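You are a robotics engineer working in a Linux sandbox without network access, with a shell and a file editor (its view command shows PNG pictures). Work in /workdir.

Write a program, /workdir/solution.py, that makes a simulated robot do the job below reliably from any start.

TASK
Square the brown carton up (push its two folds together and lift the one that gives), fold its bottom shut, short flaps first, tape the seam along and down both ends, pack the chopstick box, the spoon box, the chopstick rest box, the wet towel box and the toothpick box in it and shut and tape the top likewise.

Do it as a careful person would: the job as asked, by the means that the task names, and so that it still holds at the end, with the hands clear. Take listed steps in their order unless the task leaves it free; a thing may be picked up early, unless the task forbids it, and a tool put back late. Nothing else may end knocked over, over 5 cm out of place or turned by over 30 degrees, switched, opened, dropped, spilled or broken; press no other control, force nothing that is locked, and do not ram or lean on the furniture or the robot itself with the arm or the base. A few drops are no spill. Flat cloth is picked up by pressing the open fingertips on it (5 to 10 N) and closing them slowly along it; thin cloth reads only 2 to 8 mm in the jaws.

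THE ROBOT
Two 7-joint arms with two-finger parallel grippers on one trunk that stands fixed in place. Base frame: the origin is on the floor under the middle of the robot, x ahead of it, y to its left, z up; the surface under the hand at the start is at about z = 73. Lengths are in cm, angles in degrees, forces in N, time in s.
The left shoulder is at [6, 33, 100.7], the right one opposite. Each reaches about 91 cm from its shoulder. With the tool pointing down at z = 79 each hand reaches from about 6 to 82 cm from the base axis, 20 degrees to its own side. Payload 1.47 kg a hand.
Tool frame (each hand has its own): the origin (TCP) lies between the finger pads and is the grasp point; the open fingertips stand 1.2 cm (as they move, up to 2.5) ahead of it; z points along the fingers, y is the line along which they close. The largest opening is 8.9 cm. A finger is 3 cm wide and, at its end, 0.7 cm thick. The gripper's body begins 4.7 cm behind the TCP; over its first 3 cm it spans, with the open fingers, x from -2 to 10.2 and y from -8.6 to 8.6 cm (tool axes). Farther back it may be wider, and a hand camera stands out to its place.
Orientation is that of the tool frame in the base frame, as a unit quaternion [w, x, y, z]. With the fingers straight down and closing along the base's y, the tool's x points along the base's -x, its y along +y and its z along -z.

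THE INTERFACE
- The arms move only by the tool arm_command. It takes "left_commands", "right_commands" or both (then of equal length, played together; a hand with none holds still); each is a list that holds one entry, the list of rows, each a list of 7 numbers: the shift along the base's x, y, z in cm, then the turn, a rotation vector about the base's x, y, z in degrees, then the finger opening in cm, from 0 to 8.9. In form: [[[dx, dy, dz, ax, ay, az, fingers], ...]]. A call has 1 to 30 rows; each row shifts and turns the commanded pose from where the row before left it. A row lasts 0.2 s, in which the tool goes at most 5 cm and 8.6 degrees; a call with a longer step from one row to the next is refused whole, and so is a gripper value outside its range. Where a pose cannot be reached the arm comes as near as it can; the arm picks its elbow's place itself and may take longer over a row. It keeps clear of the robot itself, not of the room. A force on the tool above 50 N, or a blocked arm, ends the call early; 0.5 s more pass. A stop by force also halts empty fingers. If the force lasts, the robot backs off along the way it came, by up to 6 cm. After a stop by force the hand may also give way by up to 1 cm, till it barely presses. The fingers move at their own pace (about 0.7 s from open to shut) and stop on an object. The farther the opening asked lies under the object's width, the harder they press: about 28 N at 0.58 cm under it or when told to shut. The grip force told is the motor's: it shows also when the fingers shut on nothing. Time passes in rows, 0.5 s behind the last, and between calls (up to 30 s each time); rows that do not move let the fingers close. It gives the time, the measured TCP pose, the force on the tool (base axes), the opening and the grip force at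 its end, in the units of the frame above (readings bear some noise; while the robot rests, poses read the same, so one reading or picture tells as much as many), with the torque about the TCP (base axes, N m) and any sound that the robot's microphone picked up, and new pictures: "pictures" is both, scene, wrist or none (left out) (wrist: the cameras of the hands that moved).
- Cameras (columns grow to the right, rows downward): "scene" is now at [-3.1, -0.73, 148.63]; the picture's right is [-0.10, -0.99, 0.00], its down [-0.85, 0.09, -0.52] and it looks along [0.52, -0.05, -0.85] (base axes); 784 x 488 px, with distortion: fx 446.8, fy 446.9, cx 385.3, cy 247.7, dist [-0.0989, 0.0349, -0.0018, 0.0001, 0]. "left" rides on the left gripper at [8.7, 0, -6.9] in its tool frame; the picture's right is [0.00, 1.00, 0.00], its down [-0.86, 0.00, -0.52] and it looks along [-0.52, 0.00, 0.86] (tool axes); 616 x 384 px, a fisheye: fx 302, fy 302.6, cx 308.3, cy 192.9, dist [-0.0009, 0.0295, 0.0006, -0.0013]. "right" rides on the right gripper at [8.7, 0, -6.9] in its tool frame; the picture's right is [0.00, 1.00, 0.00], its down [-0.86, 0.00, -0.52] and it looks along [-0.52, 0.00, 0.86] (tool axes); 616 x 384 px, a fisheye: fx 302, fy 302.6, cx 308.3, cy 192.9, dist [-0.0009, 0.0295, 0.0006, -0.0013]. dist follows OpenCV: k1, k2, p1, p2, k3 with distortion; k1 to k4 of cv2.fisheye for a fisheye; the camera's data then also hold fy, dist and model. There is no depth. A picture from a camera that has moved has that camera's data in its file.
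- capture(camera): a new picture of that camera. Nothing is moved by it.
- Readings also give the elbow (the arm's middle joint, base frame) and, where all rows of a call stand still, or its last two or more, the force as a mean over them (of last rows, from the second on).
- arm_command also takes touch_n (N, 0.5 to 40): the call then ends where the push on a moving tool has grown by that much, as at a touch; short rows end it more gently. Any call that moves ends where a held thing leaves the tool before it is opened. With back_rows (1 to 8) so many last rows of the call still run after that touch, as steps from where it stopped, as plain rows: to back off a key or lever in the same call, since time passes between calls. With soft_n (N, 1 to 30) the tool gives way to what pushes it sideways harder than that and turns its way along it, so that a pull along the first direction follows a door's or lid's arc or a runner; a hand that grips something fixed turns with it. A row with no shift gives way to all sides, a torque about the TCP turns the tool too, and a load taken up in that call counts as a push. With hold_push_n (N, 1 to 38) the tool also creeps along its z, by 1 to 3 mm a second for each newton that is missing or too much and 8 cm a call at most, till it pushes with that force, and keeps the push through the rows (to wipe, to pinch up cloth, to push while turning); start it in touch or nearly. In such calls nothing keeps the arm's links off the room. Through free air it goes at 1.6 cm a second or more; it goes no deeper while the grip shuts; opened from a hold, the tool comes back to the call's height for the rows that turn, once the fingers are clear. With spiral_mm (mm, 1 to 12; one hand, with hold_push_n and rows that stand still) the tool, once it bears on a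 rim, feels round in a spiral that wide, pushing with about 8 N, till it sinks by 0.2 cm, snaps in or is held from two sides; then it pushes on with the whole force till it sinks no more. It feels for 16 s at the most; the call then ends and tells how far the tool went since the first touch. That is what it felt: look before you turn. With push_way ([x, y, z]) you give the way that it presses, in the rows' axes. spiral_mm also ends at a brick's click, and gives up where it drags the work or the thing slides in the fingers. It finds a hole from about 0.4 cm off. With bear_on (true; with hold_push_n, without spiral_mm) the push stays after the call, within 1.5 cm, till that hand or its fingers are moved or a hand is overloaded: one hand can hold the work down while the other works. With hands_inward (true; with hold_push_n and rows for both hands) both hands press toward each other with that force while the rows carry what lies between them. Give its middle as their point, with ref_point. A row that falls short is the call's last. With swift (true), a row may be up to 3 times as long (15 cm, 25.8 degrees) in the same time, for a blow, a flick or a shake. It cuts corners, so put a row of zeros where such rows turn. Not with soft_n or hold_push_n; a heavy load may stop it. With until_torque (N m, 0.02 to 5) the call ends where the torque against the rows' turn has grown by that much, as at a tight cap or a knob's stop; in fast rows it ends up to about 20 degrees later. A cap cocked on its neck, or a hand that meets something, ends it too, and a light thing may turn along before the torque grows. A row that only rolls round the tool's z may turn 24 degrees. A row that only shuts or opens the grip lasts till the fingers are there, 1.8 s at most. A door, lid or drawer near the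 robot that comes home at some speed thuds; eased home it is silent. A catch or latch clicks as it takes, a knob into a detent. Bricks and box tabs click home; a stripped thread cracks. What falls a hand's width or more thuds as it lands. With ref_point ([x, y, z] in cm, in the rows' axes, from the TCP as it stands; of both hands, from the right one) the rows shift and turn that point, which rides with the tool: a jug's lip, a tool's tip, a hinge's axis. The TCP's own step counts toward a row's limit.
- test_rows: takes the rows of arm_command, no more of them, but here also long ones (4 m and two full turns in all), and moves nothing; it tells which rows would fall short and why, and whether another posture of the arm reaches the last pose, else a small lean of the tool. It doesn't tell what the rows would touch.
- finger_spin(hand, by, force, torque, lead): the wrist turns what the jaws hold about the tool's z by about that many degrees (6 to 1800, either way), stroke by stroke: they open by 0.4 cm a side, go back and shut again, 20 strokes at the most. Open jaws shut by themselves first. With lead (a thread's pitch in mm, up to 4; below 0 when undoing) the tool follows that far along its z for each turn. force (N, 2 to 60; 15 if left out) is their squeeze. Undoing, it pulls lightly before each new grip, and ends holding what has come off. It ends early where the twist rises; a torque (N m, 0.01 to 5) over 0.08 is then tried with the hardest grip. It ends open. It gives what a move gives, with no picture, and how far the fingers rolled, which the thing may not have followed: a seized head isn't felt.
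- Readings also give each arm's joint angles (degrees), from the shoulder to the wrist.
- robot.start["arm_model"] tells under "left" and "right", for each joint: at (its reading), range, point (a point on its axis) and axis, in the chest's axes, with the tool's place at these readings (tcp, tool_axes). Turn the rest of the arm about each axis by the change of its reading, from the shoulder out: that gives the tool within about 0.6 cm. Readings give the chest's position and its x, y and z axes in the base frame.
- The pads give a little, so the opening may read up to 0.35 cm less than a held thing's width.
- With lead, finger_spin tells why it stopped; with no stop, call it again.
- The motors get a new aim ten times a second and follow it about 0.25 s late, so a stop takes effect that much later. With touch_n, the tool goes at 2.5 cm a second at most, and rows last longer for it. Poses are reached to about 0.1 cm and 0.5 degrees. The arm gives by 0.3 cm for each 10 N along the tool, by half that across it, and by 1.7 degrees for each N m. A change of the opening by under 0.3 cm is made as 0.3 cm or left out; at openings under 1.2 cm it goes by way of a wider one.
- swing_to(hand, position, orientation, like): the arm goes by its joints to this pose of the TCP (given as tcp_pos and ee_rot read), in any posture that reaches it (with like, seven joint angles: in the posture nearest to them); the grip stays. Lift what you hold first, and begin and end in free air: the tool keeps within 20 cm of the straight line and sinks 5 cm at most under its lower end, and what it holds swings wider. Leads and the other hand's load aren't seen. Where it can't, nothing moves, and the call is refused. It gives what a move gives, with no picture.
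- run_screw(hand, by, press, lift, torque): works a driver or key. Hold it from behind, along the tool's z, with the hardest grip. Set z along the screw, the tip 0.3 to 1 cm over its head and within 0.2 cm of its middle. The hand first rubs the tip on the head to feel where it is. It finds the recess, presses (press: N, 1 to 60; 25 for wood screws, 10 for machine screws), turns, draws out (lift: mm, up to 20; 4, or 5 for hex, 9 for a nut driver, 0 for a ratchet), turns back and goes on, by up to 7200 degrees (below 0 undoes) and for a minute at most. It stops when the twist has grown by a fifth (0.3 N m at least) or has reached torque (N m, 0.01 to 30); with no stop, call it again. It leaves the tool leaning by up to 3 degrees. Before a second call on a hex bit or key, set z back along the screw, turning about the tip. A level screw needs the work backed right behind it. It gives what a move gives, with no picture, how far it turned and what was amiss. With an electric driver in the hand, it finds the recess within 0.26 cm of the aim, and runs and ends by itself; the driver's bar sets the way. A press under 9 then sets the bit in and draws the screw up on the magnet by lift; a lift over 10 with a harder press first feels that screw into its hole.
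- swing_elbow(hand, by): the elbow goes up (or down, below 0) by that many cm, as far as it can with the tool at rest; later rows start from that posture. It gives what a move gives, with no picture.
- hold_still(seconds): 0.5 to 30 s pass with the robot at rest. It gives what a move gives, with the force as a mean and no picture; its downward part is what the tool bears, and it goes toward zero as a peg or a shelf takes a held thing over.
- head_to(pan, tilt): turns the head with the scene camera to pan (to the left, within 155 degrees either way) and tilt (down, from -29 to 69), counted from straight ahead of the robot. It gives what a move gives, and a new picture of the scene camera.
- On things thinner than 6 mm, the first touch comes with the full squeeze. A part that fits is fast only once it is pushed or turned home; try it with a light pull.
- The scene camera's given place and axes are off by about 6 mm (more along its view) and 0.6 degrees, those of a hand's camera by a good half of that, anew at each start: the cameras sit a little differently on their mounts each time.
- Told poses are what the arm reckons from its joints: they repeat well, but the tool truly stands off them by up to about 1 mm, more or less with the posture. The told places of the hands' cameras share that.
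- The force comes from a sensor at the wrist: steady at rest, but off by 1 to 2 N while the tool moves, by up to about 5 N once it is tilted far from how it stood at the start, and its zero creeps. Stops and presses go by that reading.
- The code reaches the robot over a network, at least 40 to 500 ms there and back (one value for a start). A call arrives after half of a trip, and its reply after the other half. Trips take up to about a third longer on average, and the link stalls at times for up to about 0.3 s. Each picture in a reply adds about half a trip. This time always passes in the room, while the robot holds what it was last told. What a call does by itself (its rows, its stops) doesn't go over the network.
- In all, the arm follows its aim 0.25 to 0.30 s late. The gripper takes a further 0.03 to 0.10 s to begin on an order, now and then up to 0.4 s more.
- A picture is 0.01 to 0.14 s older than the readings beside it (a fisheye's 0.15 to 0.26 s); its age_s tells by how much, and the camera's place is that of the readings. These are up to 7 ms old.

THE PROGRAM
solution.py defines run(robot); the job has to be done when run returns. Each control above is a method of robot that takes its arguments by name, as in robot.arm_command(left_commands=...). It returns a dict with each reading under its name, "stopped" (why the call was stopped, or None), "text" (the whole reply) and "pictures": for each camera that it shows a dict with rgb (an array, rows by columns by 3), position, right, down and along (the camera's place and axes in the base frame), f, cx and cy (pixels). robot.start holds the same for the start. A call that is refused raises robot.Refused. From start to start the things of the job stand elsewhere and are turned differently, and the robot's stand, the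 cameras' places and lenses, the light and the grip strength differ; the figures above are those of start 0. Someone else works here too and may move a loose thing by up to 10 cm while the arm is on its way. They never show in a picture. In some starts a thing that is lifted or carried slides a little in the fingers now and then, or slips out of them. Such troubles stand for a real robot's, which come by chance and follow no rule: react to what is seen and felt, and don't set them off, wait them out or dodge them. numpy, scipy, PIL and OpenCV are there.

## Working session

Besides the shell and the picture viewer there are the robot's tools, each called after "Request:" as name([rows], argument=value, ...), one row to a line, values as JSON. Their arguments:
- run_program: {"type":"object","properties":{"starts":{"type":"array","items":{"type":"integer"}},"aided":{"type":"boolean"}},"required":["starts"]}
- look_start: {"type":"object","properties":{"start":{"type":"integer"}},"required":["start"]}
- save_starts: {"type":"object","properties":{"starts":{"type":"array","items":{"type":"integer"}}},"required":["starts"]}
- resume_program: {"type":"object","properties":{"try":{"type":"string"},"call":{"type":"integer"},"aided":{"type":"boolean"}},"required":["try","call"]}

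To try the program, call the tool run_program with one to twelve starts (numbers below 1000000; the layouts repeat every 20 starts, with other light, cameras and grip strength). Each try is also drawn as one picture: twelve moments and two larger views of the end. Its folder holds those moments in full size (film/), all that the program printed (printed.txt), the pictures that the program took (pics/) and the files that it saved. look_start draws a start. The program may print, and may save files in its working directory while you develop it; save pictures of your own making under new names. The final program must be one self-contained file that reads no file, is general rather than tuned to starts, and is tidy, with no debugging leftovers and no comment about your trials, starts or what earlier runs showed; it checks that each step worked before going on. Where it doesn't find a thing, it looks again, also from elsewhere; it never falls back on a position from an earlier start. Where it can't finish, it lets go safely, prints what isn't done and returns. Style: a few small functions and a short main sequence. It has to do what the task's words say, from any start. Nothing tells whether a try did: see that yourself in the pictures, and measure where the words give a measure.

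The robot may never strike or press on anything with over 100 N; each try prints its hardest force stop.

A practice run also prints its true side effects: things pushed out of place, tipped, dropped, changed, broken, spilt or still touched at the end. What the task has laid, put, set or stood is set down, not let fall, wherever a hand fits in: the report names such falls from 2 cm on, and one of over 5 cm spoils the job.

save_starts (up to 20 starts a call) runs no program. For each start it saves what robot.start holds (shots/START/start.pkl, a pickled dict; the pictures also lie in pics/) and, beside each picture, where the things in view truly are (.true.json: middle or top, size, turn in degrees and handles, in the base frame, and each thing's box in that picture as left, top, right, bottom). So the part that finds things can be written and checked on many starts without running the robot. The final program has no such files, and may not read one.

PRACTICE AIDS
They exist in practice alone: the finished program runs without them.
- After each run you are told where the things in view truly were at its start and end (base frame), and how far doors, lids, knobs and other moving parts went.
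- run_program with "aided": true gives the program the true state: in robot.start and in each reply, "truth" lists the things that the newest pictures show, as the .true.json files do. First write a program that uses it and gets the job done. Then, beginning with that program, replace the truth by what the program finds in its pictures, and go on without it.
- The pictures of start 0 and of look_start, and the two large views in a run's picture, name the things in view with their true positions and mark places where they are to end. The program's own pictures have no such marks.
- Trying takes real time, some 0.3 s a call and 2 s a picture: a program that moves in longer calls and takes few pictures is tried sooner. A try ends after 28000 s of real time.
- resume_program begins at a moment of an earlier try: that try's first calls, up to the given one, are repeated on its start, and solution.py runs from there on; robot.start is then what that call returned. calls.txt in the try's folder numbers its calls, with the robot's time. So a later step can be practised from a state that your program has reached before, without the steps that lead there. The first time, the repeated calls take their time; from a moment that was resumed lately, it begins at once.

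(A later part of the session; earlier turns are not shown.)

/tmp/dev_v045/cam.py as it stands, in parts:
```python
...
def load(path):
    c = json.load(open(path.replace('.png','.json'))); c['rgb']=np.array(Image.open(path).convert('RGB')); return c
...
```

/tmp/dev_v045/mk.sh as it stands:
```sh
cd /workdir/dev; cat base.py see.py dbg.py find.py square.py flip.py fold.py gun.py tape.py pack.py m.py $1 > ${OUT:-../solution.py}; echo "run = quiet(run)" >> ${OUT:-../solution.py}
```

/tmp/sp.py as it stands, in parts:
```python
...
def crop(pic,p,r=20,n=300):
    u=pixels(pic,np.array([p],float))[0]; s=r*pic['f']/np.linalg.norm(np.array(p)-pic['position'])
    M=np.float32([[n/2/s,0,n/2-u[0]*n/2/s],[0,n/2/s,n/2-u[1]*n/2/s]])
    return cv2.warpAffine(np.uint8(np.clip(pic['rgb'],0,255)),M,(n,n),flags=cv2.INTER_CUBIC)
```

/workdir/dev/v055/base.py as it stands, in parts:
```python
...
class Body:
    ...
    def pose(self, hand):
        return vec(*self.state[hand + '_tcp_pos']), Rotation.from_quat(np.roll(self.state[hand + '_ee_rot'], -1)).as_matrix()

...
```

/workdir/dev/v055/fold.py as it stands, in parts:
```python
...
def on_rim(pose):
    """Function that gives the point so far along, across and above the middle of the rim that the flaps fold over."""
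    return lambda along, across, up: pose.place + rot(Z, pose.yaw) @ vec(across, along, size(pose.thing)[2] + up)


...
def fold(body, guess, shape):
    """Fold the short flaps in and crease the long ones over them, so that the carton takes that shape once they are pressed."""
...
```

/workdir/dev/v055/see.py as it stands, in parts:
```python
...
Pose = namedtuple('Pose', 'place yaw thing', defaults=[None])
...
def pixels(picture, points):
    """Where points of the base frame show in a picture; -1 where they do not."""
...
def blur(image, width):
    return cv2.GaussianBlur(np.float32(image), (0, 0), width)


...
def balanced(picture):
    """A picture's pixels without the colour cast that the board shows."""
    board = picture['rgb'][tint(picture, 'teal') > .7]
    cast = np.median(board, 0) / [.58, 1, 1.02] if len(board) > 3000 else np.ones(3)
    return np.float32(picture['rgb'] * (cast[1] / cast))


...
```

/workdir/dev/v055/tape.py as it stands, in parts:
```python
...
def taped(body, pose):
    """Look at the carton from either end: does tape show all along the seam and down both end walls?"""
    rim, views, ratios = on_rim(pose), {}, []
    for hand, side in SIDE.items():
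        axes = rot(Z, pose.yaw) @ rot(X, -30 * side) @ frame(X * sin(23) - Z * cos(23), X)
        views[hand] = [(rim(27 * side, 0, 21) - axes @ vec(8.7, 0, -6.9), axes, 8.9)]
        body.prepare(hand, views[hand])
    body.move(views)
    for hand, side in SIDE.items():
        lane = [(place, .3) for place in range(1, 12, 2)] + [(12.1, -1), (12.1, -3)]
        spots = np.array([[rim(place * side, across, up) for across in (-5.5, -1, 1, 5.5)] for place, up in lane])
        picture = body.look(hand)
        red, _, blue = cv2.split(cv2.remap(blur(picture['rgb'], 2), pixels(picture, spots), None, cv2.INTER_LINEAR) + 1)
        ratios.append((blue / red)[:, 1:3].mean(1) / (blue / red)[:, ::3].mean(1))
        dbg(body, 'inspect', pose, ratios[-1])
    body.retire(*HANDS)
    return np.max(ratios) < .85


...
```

```bash
cd /workdir; cat dev/find.py dev/gun.py
```

```text
# Looking for things

def viewpoints(hand, pose, camera=X):
    """Waypoints within reach from which a hand's camera looks down on a thing, the steepest view first."""
    points, views = corners(pose), []
    top = (points.max(0) + points.min(0)) * [.5, .5, 0] + Z * points[:, 2].max()
    for slant in (0, -19, 19, 35):
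        axes = frame(camera * sin(23 - slant) - Z * cos(23 - slant), camera)
        tcp = top + 32 * (camera * sin(slant) + Z * cos(slant)) - axes @ vec(8.7, 0, -6.9)
        if 26 < np.linalg.norm(tcp - 24.5 * axes[:, 2] - SHOULDER[hand]) < 66:
            views.append((tcp, axes, 8.9))
    require(views, f'the {pose.thing.name} is out of reach')
    return views


def overview(body, hand, pose, number):
    """A picture from one of the viewpoints high above a pose; the hand ends retired."""
    views = viewpoints(hand, pose._replace(place=pose.place + Z * 10))
    view = views[number % len(views)]
    body.prepare(hand, [view])
    body.go(hand, view)
    picture = body.look(hand)
    body.retire(hand)
    return picture


def find(body, guess, sure=.25, hands=('right',), **search):
    """Search for a thing with the head camera and, unless it shows clearly there, with the hands' cameras too."""
    pictures, poses = [], []
    for camera in ('scene', *hands):
        side = Pose(vec(guess.place[0], 28 * SIDE.get(camera, 0), BOARD), 0, guess.thing)
        pictures.append(overview(body, camera, side, body.failures) if camera in HANDS else body.look(camera))
        poses.append(match(pictures[-1], guess, **search)[0])
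        scores = [sum(match(picture, pose, (4, 4), (-6, 0, 6))[1] for picture in pictures) for pose in poses]
        dbg(body, 'find', poses[-1], scores)
        if max(scores) > sure + .1 * body.failures:
            break
    require(max(scores) > .2, f'the {guess.thing.name} is not to be seen')
    return poses[np.argmax(scores)]


def find_gun(body, board, pose):
    """The gun's attitude and pose. Unless it plainly lies on its back on the right, look twice more, also on the carton's top."""
    table, top = (board.place + X * 10, (32, 58)), (on_rim(pose)(0, 0, 0), (16, 20))
    pictures, lane = [body.look('scene')], Pose(board.place + vec(8, -28, 0), 0, GUN)
    score, attitude, gun = spot_gun(pictures, *table)
    dbg(body, 'spot', score, attitude, gun, pictures, board)
    if score < .6 or attitude != 'on its back' or gun.place[1] > board.place[1] - 20:
        for number in range(2):
            pictures.append(overview(body, 'right', gun if score > .5 else lane, number + body.failures))
            pictures[0] = body.look('scene')
            score, attitude, gun = max((spot_gun(pictures, *level) for level in (table, top)), key=lambda found: found[0])
            dbg(body, 'spot', score, attitude, gun, pictures, board)
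    require(score > .3, 'the tape gun is not to be seen')
    return attitude, gun


def survey(body, hand, pose, camera=X):
    """Measure a thing's pose with a hand's camera, changing the view until the outline fits well."""
    for number, least in enumerate((.5, .45, .4, .35, .3)):
        views = viewpoints(hand, pose, camera)
        body.go(hand, views[(number + body.failures // 2) % len(views)])
        found, quality = locate(body.look(hand), pose)
        dbg(body, 'survey', found, quality)
        if quality > least:
            if np.linalg.norm(found.place - pose.place) < 6:
                return found
            pose = found
    raise Trouble(f'the {pose.thing.name} is not where it was seen')


def moved(body, pose):
    """Whether the board has come to show where the head camera last saw a thing."""
    before = showing(body.seen['scene'], pose.thing.colour, pose)
    bare = np.sum(before * showing(body.look('scene'), 'teal', pose))
    dbg(body, 'bare', pose.thing.name, bare)
    return bare > 3


def approach(body, hand, pose, above, camera=X):
    """Survey a thing and lead the hand to waypoints above it, once more if it has been moved meanwhile."""
    for _ in range(2):
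        pose = survey(body, hand, pose, camera)
        body.go(hand, *above(pose))
        if not moved(body, pose):
            break
    return pose


def measure(body, guess):
    """Find the carton and survey it with the right hand, which ends retired."""
    pose = find(body, guess)
    body.prepare('right', viewpoints('right', pose)[:1])
    pose = survey(body, 'right', pose)
    body.retire('right')
    return pose


def calibrate(body, gun):
    """Learn how far the right camera sits off its told place by surveying the gun from two sides; return the gun's pose."""
    body.prepare('right', [viewpoints('right', gun, camera)[0] for camera in (Y, X, -Y)])
    gun = survey(body, 'right', gun, Y)
    body.go('right', viewpoints('right', gun)[0])
    error = (gun.place - survey(body, 'right', gun, -Y).place) / 2
    if np.linalg.norm(error) < 1:
        body.mount['right'] = error @ body.pose('right')[1]
    dbg(body, 'mount', body.mount['right'] * 10)
    body.go('right', viewpoints('right', gun)[0])
    return gun._replace(place=gun.place - error)


# Handling the tape gun

def gun_grip(gun, opening, up=0, ahead=.8):
    """Waypoint with the jaws round the handle of the lying gun."""
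    heading = rot(Z, gun.yaw)[:, 0]
    return gun.place + heading * ahead + Z * (3 + up), frame(-Z, heading), opening


def tipped(gun, pitch):
    """Waypoint that holds the gun's handle raised while its nose rests on the board."""
    place, axes, _ = gun_grip(gun, 0, 18.4 * sin(pitch) + 3.1 * (cos(pitch) - 1))
    return place, axes @ rot(Y, -pitch), 0


def wielding(gun, pose):
    """Way that tips the gun up on its nose and turns it round, right of the carton, toward the side from which it works."""
    turn = [(Pose(pose.place + vec(2, -27, 0) - 6 * rot(Z, yaw)[:, 0], yaw), np.interp(yaw, [90, 160], [30, 66]))
            for yaw in np.linspace(gun.yaw, 160, 19)]
    stand, pitch = turn[0]
    tip = [(Pose(gun.place + (stand.place - gun.place) * share ** 2, gun.yaw), pitch * share) for share in np.arange(1, 12) / 12]
    return [tipped(*stage) for stage in tip + turn]


def roller_in_hand(body):
    """Where the roller lies in the tool's frame, judged by the dark ring on the reel right before the hand's camera."""
    picture, (tcp, axes) = body.look('right'), body.pose('right')
    shade = np.log(blur(picture['rgb'][..., 0], 1.5) + 8)
    dark = np.minimum(cv2.morphologyEx(shade, cv2.MORPH_BLACKHAT, np.ones((21, 21))), .5)
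    points = np.array([(3.5 * cos(a), 3.5 * sin(a), 0) for a in range(70, 291, 5)] + [(11.4, 6, 2.5)])
    seat, rng = vec(7.3, -2.6, -2.5, 0), np.random.default_rng(0)
    for width in (9, 6, 4, 3, 2, 1.5, 1):
        seats = seat + rng.uniform(-width, width, (4000, 4)) * [.17, .08, .15, 2]
        spots = seats[:, None, :3] + points @ Rotation.from_rotvec(-seats[:, 3:] * Y, degrees=True).as_matrix()
        best = cv2.remap(blur(dark, width), pixels(picture, tcp + spots[:, :-1] @ axes.T), None, cv2.INTER_LINEAR).mean(1).argmax()
        seat = seats[best]
    return spots[best, -1]


def take_gun(body, gun, pose, work):
    """Slide the jaws up the handle as far as the reel and wield the gun; tell where its roller seemed to lie when gripped."""
    heading, opening = rot(Z, gun.yaw)[:, 0], (6, 4)[body.failures % 2]
    body.prepare('right', [viewpoints('right', gun, heading)[0], gun_grip(gun, 6), *wielding(gun, pose)[5::6], *work], swivel=60)
    gun = approach(body, 'right', gun, lambda gun: [gun_grip(gun, opening, up, -1.5) for up in (14, 11)], heading)
    require(not body.go('right', gun_grip(gun, opening, .6, -1.5), step=.6, touch_n=5), 'something is in the way of the handle')
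    body.grip('right', 2.8)
    body.go('right', *[gun_grip(gun, 2.8, .6, a) for a in (1.6, 1.6, .8)], gun_grip(gun, 2.8), step=.6)
    require(1.7 < body.grip('right', 0) < 2.7, 'the handle is not in the jaws')
    dbg(body, 'grip', body.state['right_finger_force'])
    seat = roller_in_hand(body)
    dbg(body, 'gun')
    body.go('right', *wielding(gun, pose), step=1.5, holding=True)
    dbg(body, 'gun')
    body.nudge('right', Z * 4, step=2, holding=True)
    return seat


def put_gun(body, home, pose):
    """Turn the gun back and lay it down where it was at first."""
    way = [shifted(waypoint, Z * .7) for waypoint in wielding(home, pose)[::-1]]
    require(not body.go('right', shifted(way[0], Z * 4), holding=True, touch_n=15), 'something is in the way of the tape gun')
    body.go('right', *way[:-6], step=1.5, holding=True)
    body.go('right', *way[-6:], gun_grip(home, 0, .7), gun_grip(home, 0, -1), step=.4, touch_n=7)
    dbg(body, 'gun down', body.aim['right'][0][2] - gun_grip(home, 0)[0][2])
    body.grip('right', 6)
    body.retire('right')


def shift_gun(body, stages, descent):
    """Take the gun by its handle as it lies, lead it through stages (its place and axes) and lower it through more till it rests."""
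    lying = stages[0][1]
    heading, pitch = lying[:, 0], np.degrees(np.arcsin(max(lying[2, 0], 0)))

    def way(camera, lean):
        axes = rot(np.cross(heading, Z), pitch + camera * lean) @ frame(-Z, heading * camera)
        held = [(place - 4 * turn[:, 0], turn @ lying.T @ axes, 0) for place, turn in stages + descent]
        return [(held[0][0] - axes[:, 2] * back, axes, (7.5, 7.5, 5)[body.failures % 3]) for back in (13, 0)] + held[1:]

    grips = [(camera, lean) for camera in (1, -1) for lean in (0, 20, 38)]
    way = way(*min(grips, key=lambda grip: body.plan('right', way(*grip))[0] - 8 * grip[0] + grip[1] / 2))
    body.prepare('right', way)
    body.go('right', way[0])
    body.go('right', way[1], step=.6, touch_n=5)
    require(1.7 < body.grip('right', 0) < 3.9, 'the handle is not in the jaws')
    dbg(body, 'gun')
    body.go('right', *way[2:-len(descent)], step=1.5, turn=5, holding=True)
    dbg(body, 'gun')
    body.go('right', *way[-len(descent):], step=.4, touch_n=8)
    dbg(body, 'shifted', body.aim['right'][0][2] - way[-1][0][2])
    body.grip('right', 5.5)
    body.nudge('right', body.aim['right'][1][:, 2] * -7, step=1)
    body.retire('right')


def homeward(gun, attitude, home, pose):
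    """Stages that carry the gun clear of the carton, and stages that lower it at home, on an arc round its sagging nose."""
    roll, pitch, height, _ = ATTITUDES[attitude]
    yaw = home.yaw if abs(gun.yaw) < 110 else 30 * np.sign(gun.yaw)
    level = max(gun.place[2], BOARD + size(pose.thing)[2] * (gun.place[1] > pose.place[1] - 13))
    start, clear = [vec(*place[:2], level + 22) for place in (gun.place, pose.place - 32 * Y)]
    arc = [home.place + rot(Z, yaw) @ vec(22.5 * (1 - cos(sag)), 0, 22.5 * sin(sag) + height - 1) for sag in (58, 42, 28, 14, 0)]
    stages = [(place, gun_axes(gun.yaw, pitch, roll)) for place in (.85 * start + .15 * clear, clear)]
    stages += [(place, gun_axes(yaw, pitch, roll)) for place in (clear, *arc)]
    return stages[:4], stages[4:]


def righting(attitude, home):
    """Stages that roll the gun a quarter turn nearer to lying on its back, and the stage that sets it down."""
    roll, pitch, height, _ = ATTITUDES[attitude]
    if roll == 180:
        stages = [(home.place + Z * up, gun_axes(0, -47, turn)) for up, turn in ((17.5, 180), (17.5, 275), (12, 275))]
    else:
        stages = [(home.place + Z * (height * cos(tip) + up), rot(Z, pitch) @ rot(X, tip) @ gun_axes(0, pitch, roll))
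                  for up, tip in ((1, 0), (3.5, 45), (1, 45))]
    return stages[:2], stages[2:]


def tidy_gun(body, board, home, pose):
    """See to it that the gun lies on its back in its own place, bringing it there first and then rolling it; return its pose."""
    for _ in range(8):
        attitude, gun = find_gun(body, board, pose)
        roll, pitch, height, _ = ATTITUDES[attitude]
        astray = np.linalg.norm(gun.place - home.place) + abs(gun.yaw - home.yaw) / 8
        if roll == 0 and astray < 6:
            return gun
        stages, descent = homeward(gun, attitude, home, pose) if roll == 0 or astray > 12 else righting(attitude, home)
        shift_gun(body, [(gun.place + Z * height, gun_axes(gun.yaw, pitch, roll)), *stages], descent)
    raise Trouble('the tape gun does not stay in its place')
```

```bash
cd /workdir; cat > dev/ends.py <<'E'
import sys, glob, json, os, numpy as np
from PIL import Image, ImageDraw
# ends.py run [starts...] : inspection views (last pair per seam) and the packed carton
run=sys.argv[1]; dirs=sorted(glob.glob(f'/workdir/runs/{run}_start*'))
if sys.argv[2:]: dirs=[d for d in dirs if d.split('start')[1] in sys.argv[2:]]
rows=[]
for d in dirs:
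    P=[(os.path.basename(f)[:-5],json.load(open(f))) for f in sorted(glob.glob(d+'/pics/*.json')) if not f.endswith('true.json')]
    P.sort(key=lambda p:int(p[0].split('_')[0]))
    pairs=[(P[i][0],P[i+1][0],P[i][1]['position'][2]) for i in range(len(P)-1) if P[i][0].endswith('left') and P[i+1][0].endswith('right') and int(P[i+1][0].split('_')[0])-int(P[i][0].split('_')[0])<=2 and abs(P[i][1]['right'][2])>.4]
    B=[p for p in pairs if p[2]>109]; T=[p for p in pairs if p[2]<=109]
    tiles=[]
    for S in (B,T):
        for k in (0,1):
            if S:
                im=Image.open(f'{d}/pics/{S[-1][k]}.png').convert('RGB').crop((158,92,458,292)).resize((210,140),Image.LANCZOS)
                a=np.asarray(im,float); im=Image.fromarray(np.clip(a*min(2,200/np.percentile(a,97)),0,255).astype('uint8'))
            else: im=Image.new('RGB',(210,140))
            tiles.append(im)
    ImageDraw.Draw(tiles[0]).text((3,3),d.split('start')[1]+f' n={len(B)},{len(T)}',fill=(255,255,0))
    rows.append(tiles)
n=(len(rows)+1)//2
W=Image.new('RGB',(210*8+10,140*n))
for i,r in enumerate(rows):
    for j,t in enumerate(r): W.paste(t,((i//n)*850+j*210,(i%n)*140))
os.makedirs('/workdir/v',exist_ok=True); W.save('/workdir/v/a.png')
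E
python3 dev/ends.py 055; grep -h inspect runs/055*/printed.txt | awk '{print $(NF-3), $(NF-2)}' | tr '\n' ';'
```

```text
0.63 0.61;0.59 0.57;0.64 0.71;0.81 0.85;0.70 0.72;0.83 0.83;0.66 0.64;0.57 0.59;0.71 0.73;0.75 0.74;0.58 0.44;0.65 0.66;0.74 0.84;0.77 0.80;0.62 0.63;0.44 0.40;0.69 0.71;0.65 0.68;0.60 0.56;0.41 0.38;0.70 0.68;0.69 0.68;0.60 0.59;0.63 0.63;0.68 0.76;0.77 0.75;0.64 0.62;0.44 0.43;0.72 0.72;0.69 0.68;0.65 0.60;0.66 0.65;0.70 0.72;0.69 0.66;0.64 0.65;0.62 0.65;0.66 0.76;0.75 0.78;0.67 0.68;0.65 0.70;0.81 0.80;0.76 0.79;0.75 0.74;0.63 0.67;0.82 0.81;0.78 0.77;0.64 0.66;0.66 0.71;0.77 0.79;0.76 0.78;
```

View /workdir/v/a.png

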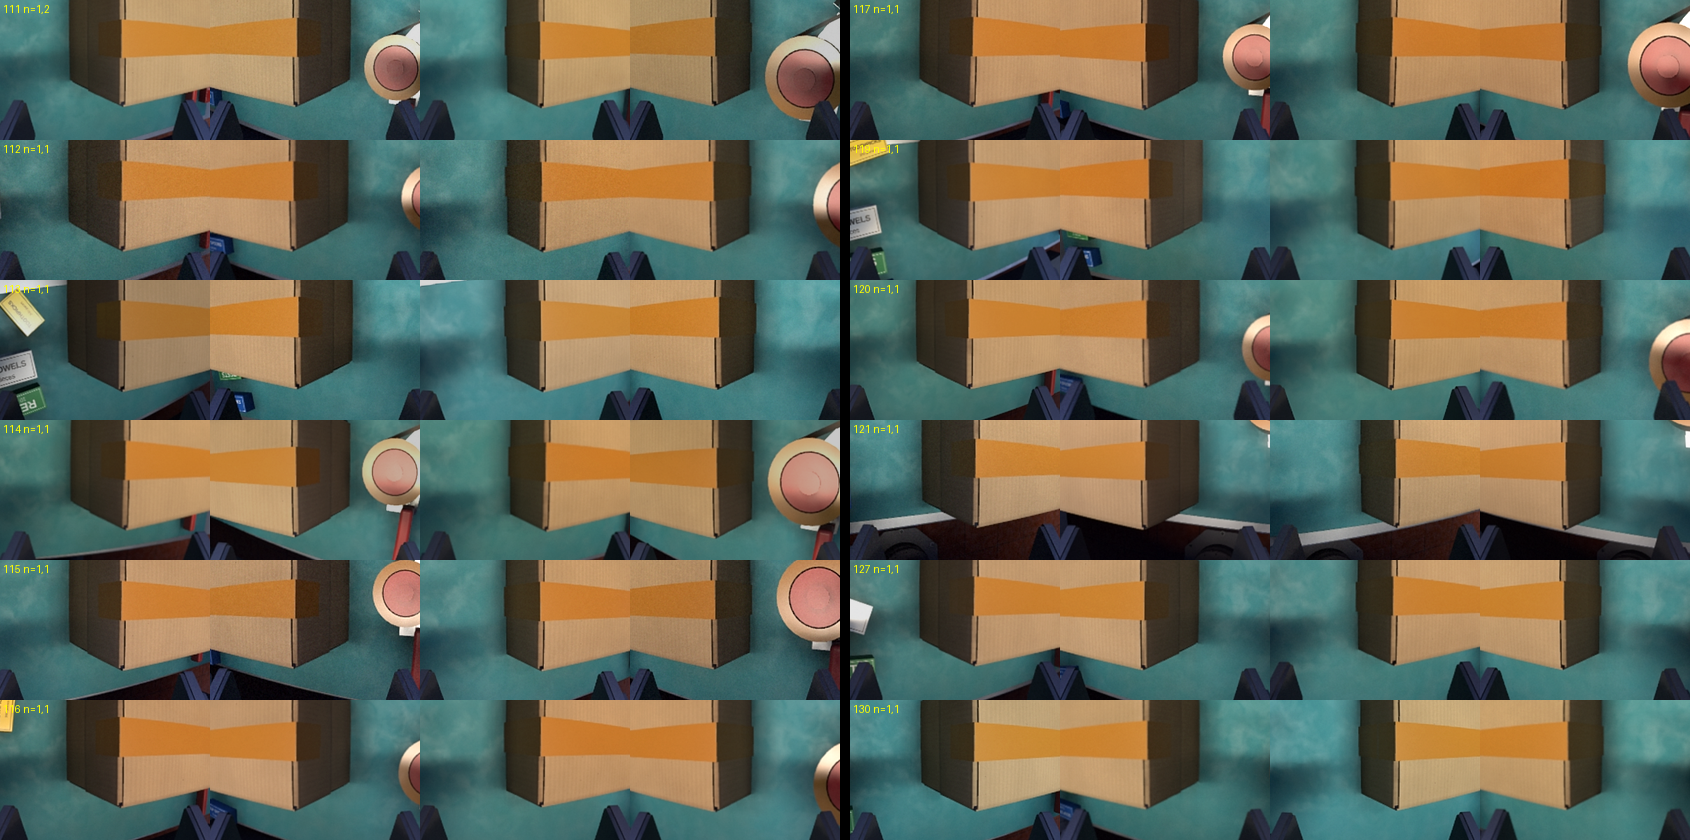

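```bash
cd /workdir; sed -i 's|a=np.asarray(im,float); im=Image.fromarray(np.clip(a\*min(2,200/np.percentile(a,97)),0,255).astype(.uint8.))|a=np.asarray(im,float)+1; g=a.mean(2,keepdims=True); im=Image.fromarray(np.clip((1+(a/g-1)*1.7)*170*(g/np.percentile(g,97))**.3,0,255).astype("uint8"))|' dev/ends.py; python3 dev/ends.py 055
```

```text
(no output)
```

View /workdir/v/a.png

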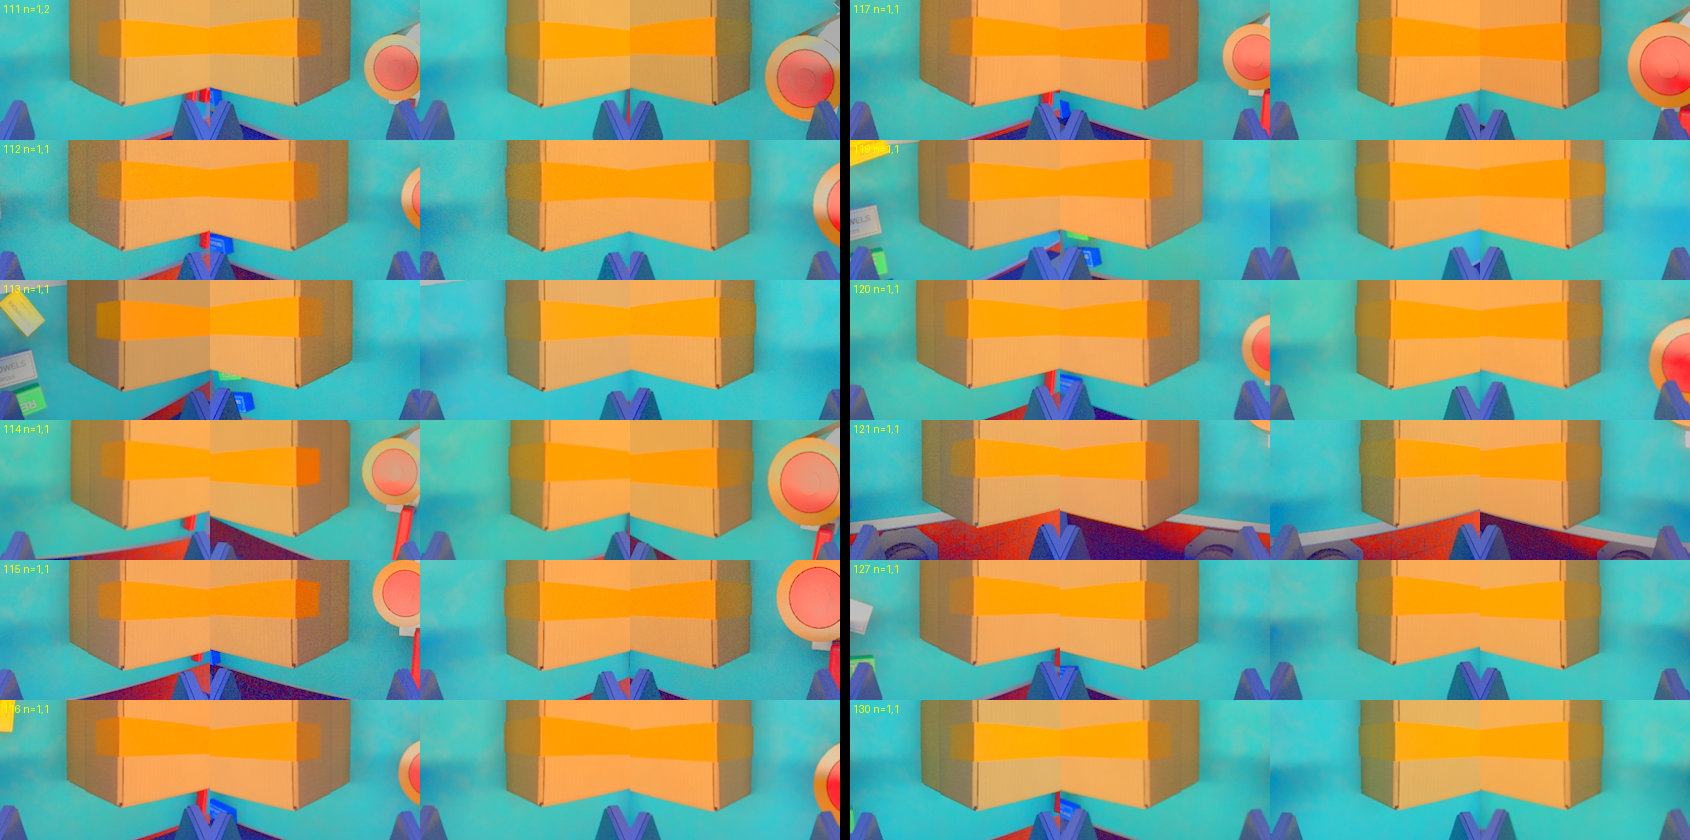

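```bash
cd /workdir; cat dev/see.py; cat > /tmp/insp.py <<'E'
import sys, glob, pickle
exec(open('/workdir/dev/base.py').read()); exec(open('/workdir/dev/see.py').read()); exec(open('/workdir/dev/fold.py').read())
T,N=[],[]
for f in sorted(glob.glob('/workdir/runs/04[025]_start*/printed.txt')+glob.glob('/workdir/runs/055_start*/printed.txt')):
    d=f[:-11]; n=0
    for g in sorted(glob.glob(d+'look*.pkl')):
        L=pickle.load(open(g,'rb'))
        if L['tag']!='inspect': continue
        pic=L['picture']; pic={**pic,'rgb':balanced(pic)}; pose=Pose(*L['pose'],globals()[L['thing']]); rim=on_rim(pose)
        side=1 if pic['position'][1]>pose.place[1] else -1
        def ratio(lane):
            spots=np.array([[rim(place*side,across,up) for across in (-5.5,-1,1,5.5)] for place,up in lane])
            red,_,blue=cv2.split(cv2.remap(blur(pic['rgb'],2),pixels(pic,spots),None,cv2.INTER_LINEAR)+1)
            return (blue/red)[:,1:3].mean(1)/(blue/red)[:,::3].mean(1)
        T.append(ratio([(12.1,-1),(12.1,-3)]).max())
        if L['thing']=='HALF_SHUT': N.append(ratio([(12.1,-8.5)])[0])
print(len(T),np.round(np.sort(T)[-14:],2)); print(len(N),np.round(np.sort(N)[:14],2),np.round(np.sort(N)[-5:],2))
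E
python3 /tmp/insp.py
```

```text
# What the things look like

Thing = namedtuple('Thing', 'name colour parts')
Pose = namedtuple('Pose', 'place yaw thing', defaults=[None])
# Middle and half range of the hue, and the least saturation.
COLOURS = {'teal': (181, 24, .2), 'brown': (36, 19, .19), 'red': (0, 16, .3), 'orange': (14, 29, .5), 'amber': (33, 14, .44),
           'yellow': (52, 14, .4), 'green': (122, 36, .15), 'blue': (226, 20, .35)}


def block(x, y, z, foot=(0, 0, 0)):
    """Corners of a block that stands on a point."""
    return np.array([(a * x / 2, b * y / 2, c) for a in (-1, 1) for b in (-1, 1) for c in (0, z)]) + foot


def ring(radius, angles, *heights):
    """Points round the axis of the tape gun's reel."""
    return np.array([(7.6 + radius * cos(a), 2.6 + radius * sin(a), z) for a in angles for z in heights])


def carton(across, height, along=24.2):
    return Thing('carton', 'brown', [block(across, along, height)])


MAT = Thing('board', 'teal', [block(35, 92, 0)])
FLAT, TUBE, STANDING = carton(27.2, .9, 41), carton(27.2, 17.6), carton(17.6, 27.2)
HALF_SHUT, LYING, SHUT = carton(17.6, 18.7), carton(18.7, 17.6), carton(17.6, 10.3)
GUN = Thing('tape gun', 'orange', [block(12.8, 2.2, 3.2, (-4.8, 0, 1.4)), ring(5.3, range(0, 360, 15), .5, 5.5)])
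BOXES = [Thing('chopstick box', 'red', [block(22.5, 4.2, 3)]), Thing('spoon box', 'blue', [block(14, 5, 3.6)]),
         Thing('chopstick rest box', 'green', [block(11, 4.5, 3)]), Thing('wet towel box', 'white', [block(12.5, 5, 3.6)]),
         Thing('toothpick box', 'yellow', [block(7.5, 4.2, 3.2)])]
# How the gun can lie: its roll, pitch and height, and the colours that some of its points then show from above.
TREAD = [('amber', np.r_[ring(5.3, range(230, 330, 20), -1.6, 1.6), [(19, -3, 0), (17, -2, 0), (15, 0, 0)]])]
ATTITUDES = {'on its back': (0, 0, 3, [('red', ring(2, range(0, 360, 45), 2.5)), ('amber', ring(4.5, range(0, 360, 20), 2.5))]),
             'upside down': (180, 0, 3, [('grey', [(x, y - x / 8, -2.8) for x in (2, 5, 8, 11) for y in (.3, 3)]),
                                         ('amber', ring(4.5, range(30, 160, 12), -2.5))]),
             'on reel and handle': (-90, 17, 5.4, TREAD), 'on reel and nose': (-90, -47, 13, TREAD)}


def size(thing):
    return np.ptp(thing.parts[0], axis=0)


def corners(pose):
    return pose.place + np.concatenate(pose.thing.parts) @ rot(Z, pose.yaw).T


# Reading pictures

def pixels(picture, points):
    """Where points of the base frame show in a picture; -1 where they do not."""
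    q = (points - picture['position']) @ np.transpose([picture['right'], picture['down'], picture['along']])
    k, ahead = picture.get('dist', np.zeros(5)), q[..., 2:] > .3 * np.linalg.norm(q, axis=-1, keepdims=True)
    spot = q[..., :2] / np.where(ahead, q[..., 2:], 1)
    r = np.linalg.norm(spot, axis=-1, keepdims=True) + 1e-9
    if picture.get('model') == 'fisheye':
        spot *= np.arctan(r) / r * np.polyval([*k[::-1], 1], np.arctan(r) ** 2)
    else:
        spot = spot * np.polyval([k[4], k[1], k[0], 1], r * r) + 2 * spot * (spot @ [[k[3]], [k[2]]]) + r * r * [k[3], k[2]]
    spot = spot * [picture['f'], picture.get('fy', picture['f'])] + [picture['cx'], picture['cy']]
    return np.where(ahead, spot, -1).astype(np.float32)


def blur(image, width):
    return cv2.GaussianBlur(np.float32(image), (0, 0), width)


def tint(picture, colour):
    """How much each pixel looks like a colour, from 0 to 1; plain is neither red nor amber, and grey not teal either."""
    if colour in ('plain', 'grey'):
        return np.clip(1 - tint(picture, 'red') - tint(picture, 'amber') - (colour == 'grey') * tint(picture, 'teal'), 0, 1)
    hue, saturation, value = cv2.split(cv2.cvtColor(blur(picture['rgb'], .7), cv2.COLOR_RGB2HSV))
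    if colour == 'white':
        teal = tint(picture, 'teal') * value
        board = (blur(teal * value, 20) + 255) / (blur(teal, 20) + 1)
        return np.clip((value / board - 1.15) / .35, 0, 1) * np.clip((.38 - saturation) / .1, 0, 1)
    middle, spread, least = COLOURS[colour]
    margins = (spread - abs((hue - middle + 180) % 360 - 180)) / 8, (saturation - least) / .12, (value - 18) / 12
    return np.clip(np.add(margins, .5), 0, 1).prod(0)


def balanced(picture):
    """A picture's pixels without the colour cast that the board shows."""
    board = picture['rgb'][tint(picture, 'teal') > .7]
    cast = np.median(board, 0) / [.58, 1, 1.02] if len(board) > 3000 else np.ones(3)
    return np.float32(picture['rgb'] * (cast[1] / cast))


def plan_view(picture, colour, middle, cell, half):
    """The picture laid out on the level plane through a point: the colour's tint, a shade that is 1 for the colour,
    0 for the board and a half for all else, and which cells are in view."""
    own = tint(picture, colour)
    layers = np.dstack([own, own if colour == 'teal' else (own + 1 - tint(picture, 'teal')) / 2, np.ones_like(own)])
    columns, rows = [np.arange(-n, n + 1) * cell for n in np.broadcast_to(half, 2)]
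    spots = pixels(picture, middle + rows[:, None, None] * Y + columns[:, None] * X)
    own, shade, seen = cv2.split(cv2.remap(np.float32(layers), spots, None, cv2.INTER_LINEAR))
    return own, shade, cv2.erode(seen, np.ones((5, 5)))


def silhouette(picture, pose, middle, cell, half):
    """The cells of a plan view that a thing covers."""
    mask, eye = np.zeros((2 * half + 1,) * 2, np.uint8), picture['position'] - middle
    for part in pose.thing.parts:
        rays = pose.place + part @ rot(Z, pose.yaw).T - picture['position']
        outline = cv2.convexHull(np.float32((eye - rays * eye[2] / rays[:, 2:])[:, :2] / cell + half))
        cv2.fillConvexPoly(mask, np.int32(outline * 16), 1, cv2.LINE_8, 4)
    return np.float32(mask)


def bounds(pose):
    """The point above a thing's place at the height of its top, and a radius that holds its silhouette."""
    points = np.concatenate(pose.thing.parts)
    return pose.place + Z * points[:, 2].max(), 1.3 * np.linalg.norm(points, axis=1).max()


def match(picture, guess, span=(14, 14), turns=range(-30, 31, 5), cell=.5):
    """The pose within a span and some turns of a guess at which a thing's silhouette stands out best, and its score."""
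    middle, radius = bounds(guess)
    half, steps, scores = round(radius / cell) + 9, np.int32(np.divide(span, cell)), []
    own, shade, seen = plan_view(picture, guess.thing.colour, middle, cell, half + steps)
    for turn in turns:
        mask = silhouette(picture, guess._replace(yaw=guess.yaw + turn), middle, cell, half)
        edge = mask - blur(mask, 3)
        fill = cv2.matchTemplate(own, mask, cv2.TM_CCORR) / mask.sum()
        scores.append(cv2.matchTemplate((shade - .5) * seen, edge, cv2.TM_CCORR) / (edge * mask).sum() * np.clip(.3 + fill, 0, 1))
    best, row, column = np.unravel_index(np.argmax(scores), np.shape(scores))
    return Pose(guess.place + vec(*([column, row] - steps), 0) * cell, guess.yaw + turns[best], guess.thing), np.max(scores)


def fit(picture, pose, cell=.1):
    """Fit a thing's outline, which may swell or shrink, to the edges near it; return the pose and a quality from 0 to 1."""
    for window in (16, 10):
        middle, radius = bounds(pose)
        half, offsets = round(radius / cell) + 20, np.arange(-window, window + 1)
        own, shade, seen = plan_view(picture, pose.thing.colour, middle, cell, half)
        mask = silhouette(picture, pose, middle, cell, half)
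        rim = np.concatenate(cv2.findContours(np.uint8(mask), cv2.RETR_EXTERNAL, cv2.CHAIN_APPROX_NONE)[0])[::3, 0]
        normals = -np.dstack(np.gradient(blur(mask, 4))[::-1])[rim[:, 1], rim[:, 0]]
        normals /= np.linalg.norm(normals, axis=1, keepdims=True) + 1e-9
        rays, arms = np.float32(rim[:, None] + offsets[:, None] * normals[:, None]), (rim - half) * cell
        profiles = cv2.remap(blur(shade, 1.5), rays, None, cv2.INTER_LINEAR)
        drops = (profiles[:, :-4] - profiles[:, 4:]) * cv2.remap(seen, rays, None, cv2.INTER_NEAREST)[:, 4:]
        misses, strength = offsets[2:-2][drops.argmax(1)] * cell, np.clip(drops.max(1) / .3, 0, 1) ** 2
        slopes = np.c_[normals, np.radians(arms[:, 0] * normals[:, 1] - arms[:, 1] * normals[:, 0]), (normals @ rot(Z, pose.yaw)[:2, :2]) ** 2]
        weights = strength
        for tolerance in (1, .7, .5, .3, .2, .2):
            change = np.linalg.solve(slopes.T * weights @ slopes + np.diag([.3, .3, .01, 20, 20]), slopes.T * weights @ misses)
            weights = strength / (1 + ((misses - slopes @ change) / tolerance) ** 4)
        pose = Pose(pose.place + vec(*change[:2], 0), pose.yaw + change[2], pose.thing)
    return pose, weights.mean() * min(1, .3 + np.average(own, weights=mask))


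def locate(picture, guess):
    """The best fit of a thing's outline, searched for just short of a guess, just beyond it and widely round it."""
    starts = [match(picture, guess._replace(place=guess.place + X * off), span)[0] for off, span in ((-2, (2, 3)), (2, (2, 3)), (0, (14, 14)))]
    return max((fit(picture, start) for start in starts), key=lambda fitted: fitted[1])


def showing(picture, colour, pose):
    """The square centimetres of a thing's silhouette in which a colour shows, as a mask."""
    middle, radius = bounds(pose)
    return silhouette(picture, pose, middle, 1, round(radius)) * (plan_view(picture, colour, middle, 1, round(radius))[0] > .7)


def gun_axes(yaw, pitch, roll):
    return rot(Z, yaw) @ rot(Y, -pitch) @ rot(X, roll)


def gun_marks(attitude):
    """Groups of points on and beside the gun in some attitude, each with the colour that it shows."""
    roll, pitch, height, marks = ATTITUDES[attitude]
    marks = [(colour, points @ gun_axes(0, pitch, roll).T + Z * height) for colour, points in [('red', np.outer(range(-10, -1), X)), *marks]]
    handle = marks[0][1]
    return marks + [('plain', np.r_[handle[::2] + 3.3 * Y, handle[::2] - 3.3 * Y, handle[:2] - 4 * X])]


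def spot_gun(pictures, middle, span):
    """Score, attitude and pose of the gun that fit some pictures best, on the level within a span of a point."""
    @lru_cache(None)
    def layer(colour, height):
        views = [plan_view(picture, colour, middle + Z * height, .5, np.add(span, 20) * 2) for picture in pictures]
        return sum(own * seen for own, _, seen in views) / (sum(seen for *_, seen in views) + .1)

    def fill(colour, points):
        return np.mean([layer(colour, z // 2)[40 + y:y - 40, 40 + x:x - 40] for x, y, z in np.int32(np.round(points * 2))], 0)

    def trial(attitude, yaw):
        fills = [.1 + fill(colour, points @ rot(Z, yaw).T) for colour, points in gun_marks(attitude)]
        scores = blur(np.prod(fills, 0) * fills[0], 1)
        row, column = np.unravel_index(scores.argmax(), scores.shape)
        return scores.max(), attitude, Pose(middle + vec(column / 2 - span[0], row / 2 - span[1], 0), yaw, GUN)

    return max((trial(attitude, yaw) for attitude in ATTITUDES for yaw in range(-172, 188, 4)), key=lambda found: found[0])
176 [0.79 0.79 0.8  0.8  0.8  0.81 0.81 0.81 0.82 0.82 0.83 0.84 0.84 0.85]
90 [0.95 0.96 0.96 0.96 0.96 0.96 0.96 0.97 0.97 0.97 0.97 0.97 0.97 0.97] [1.01 1.01 1.01 1.01 1.01]
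```

```bash
cd /workdir; sed -i 's/return np.max(ratios) < .85/return np.max(ratios) < .9/' dev/tape.py; sh dev/mk.sh; grep -c "ratios) < .9" solution.py
```

```text
1
```

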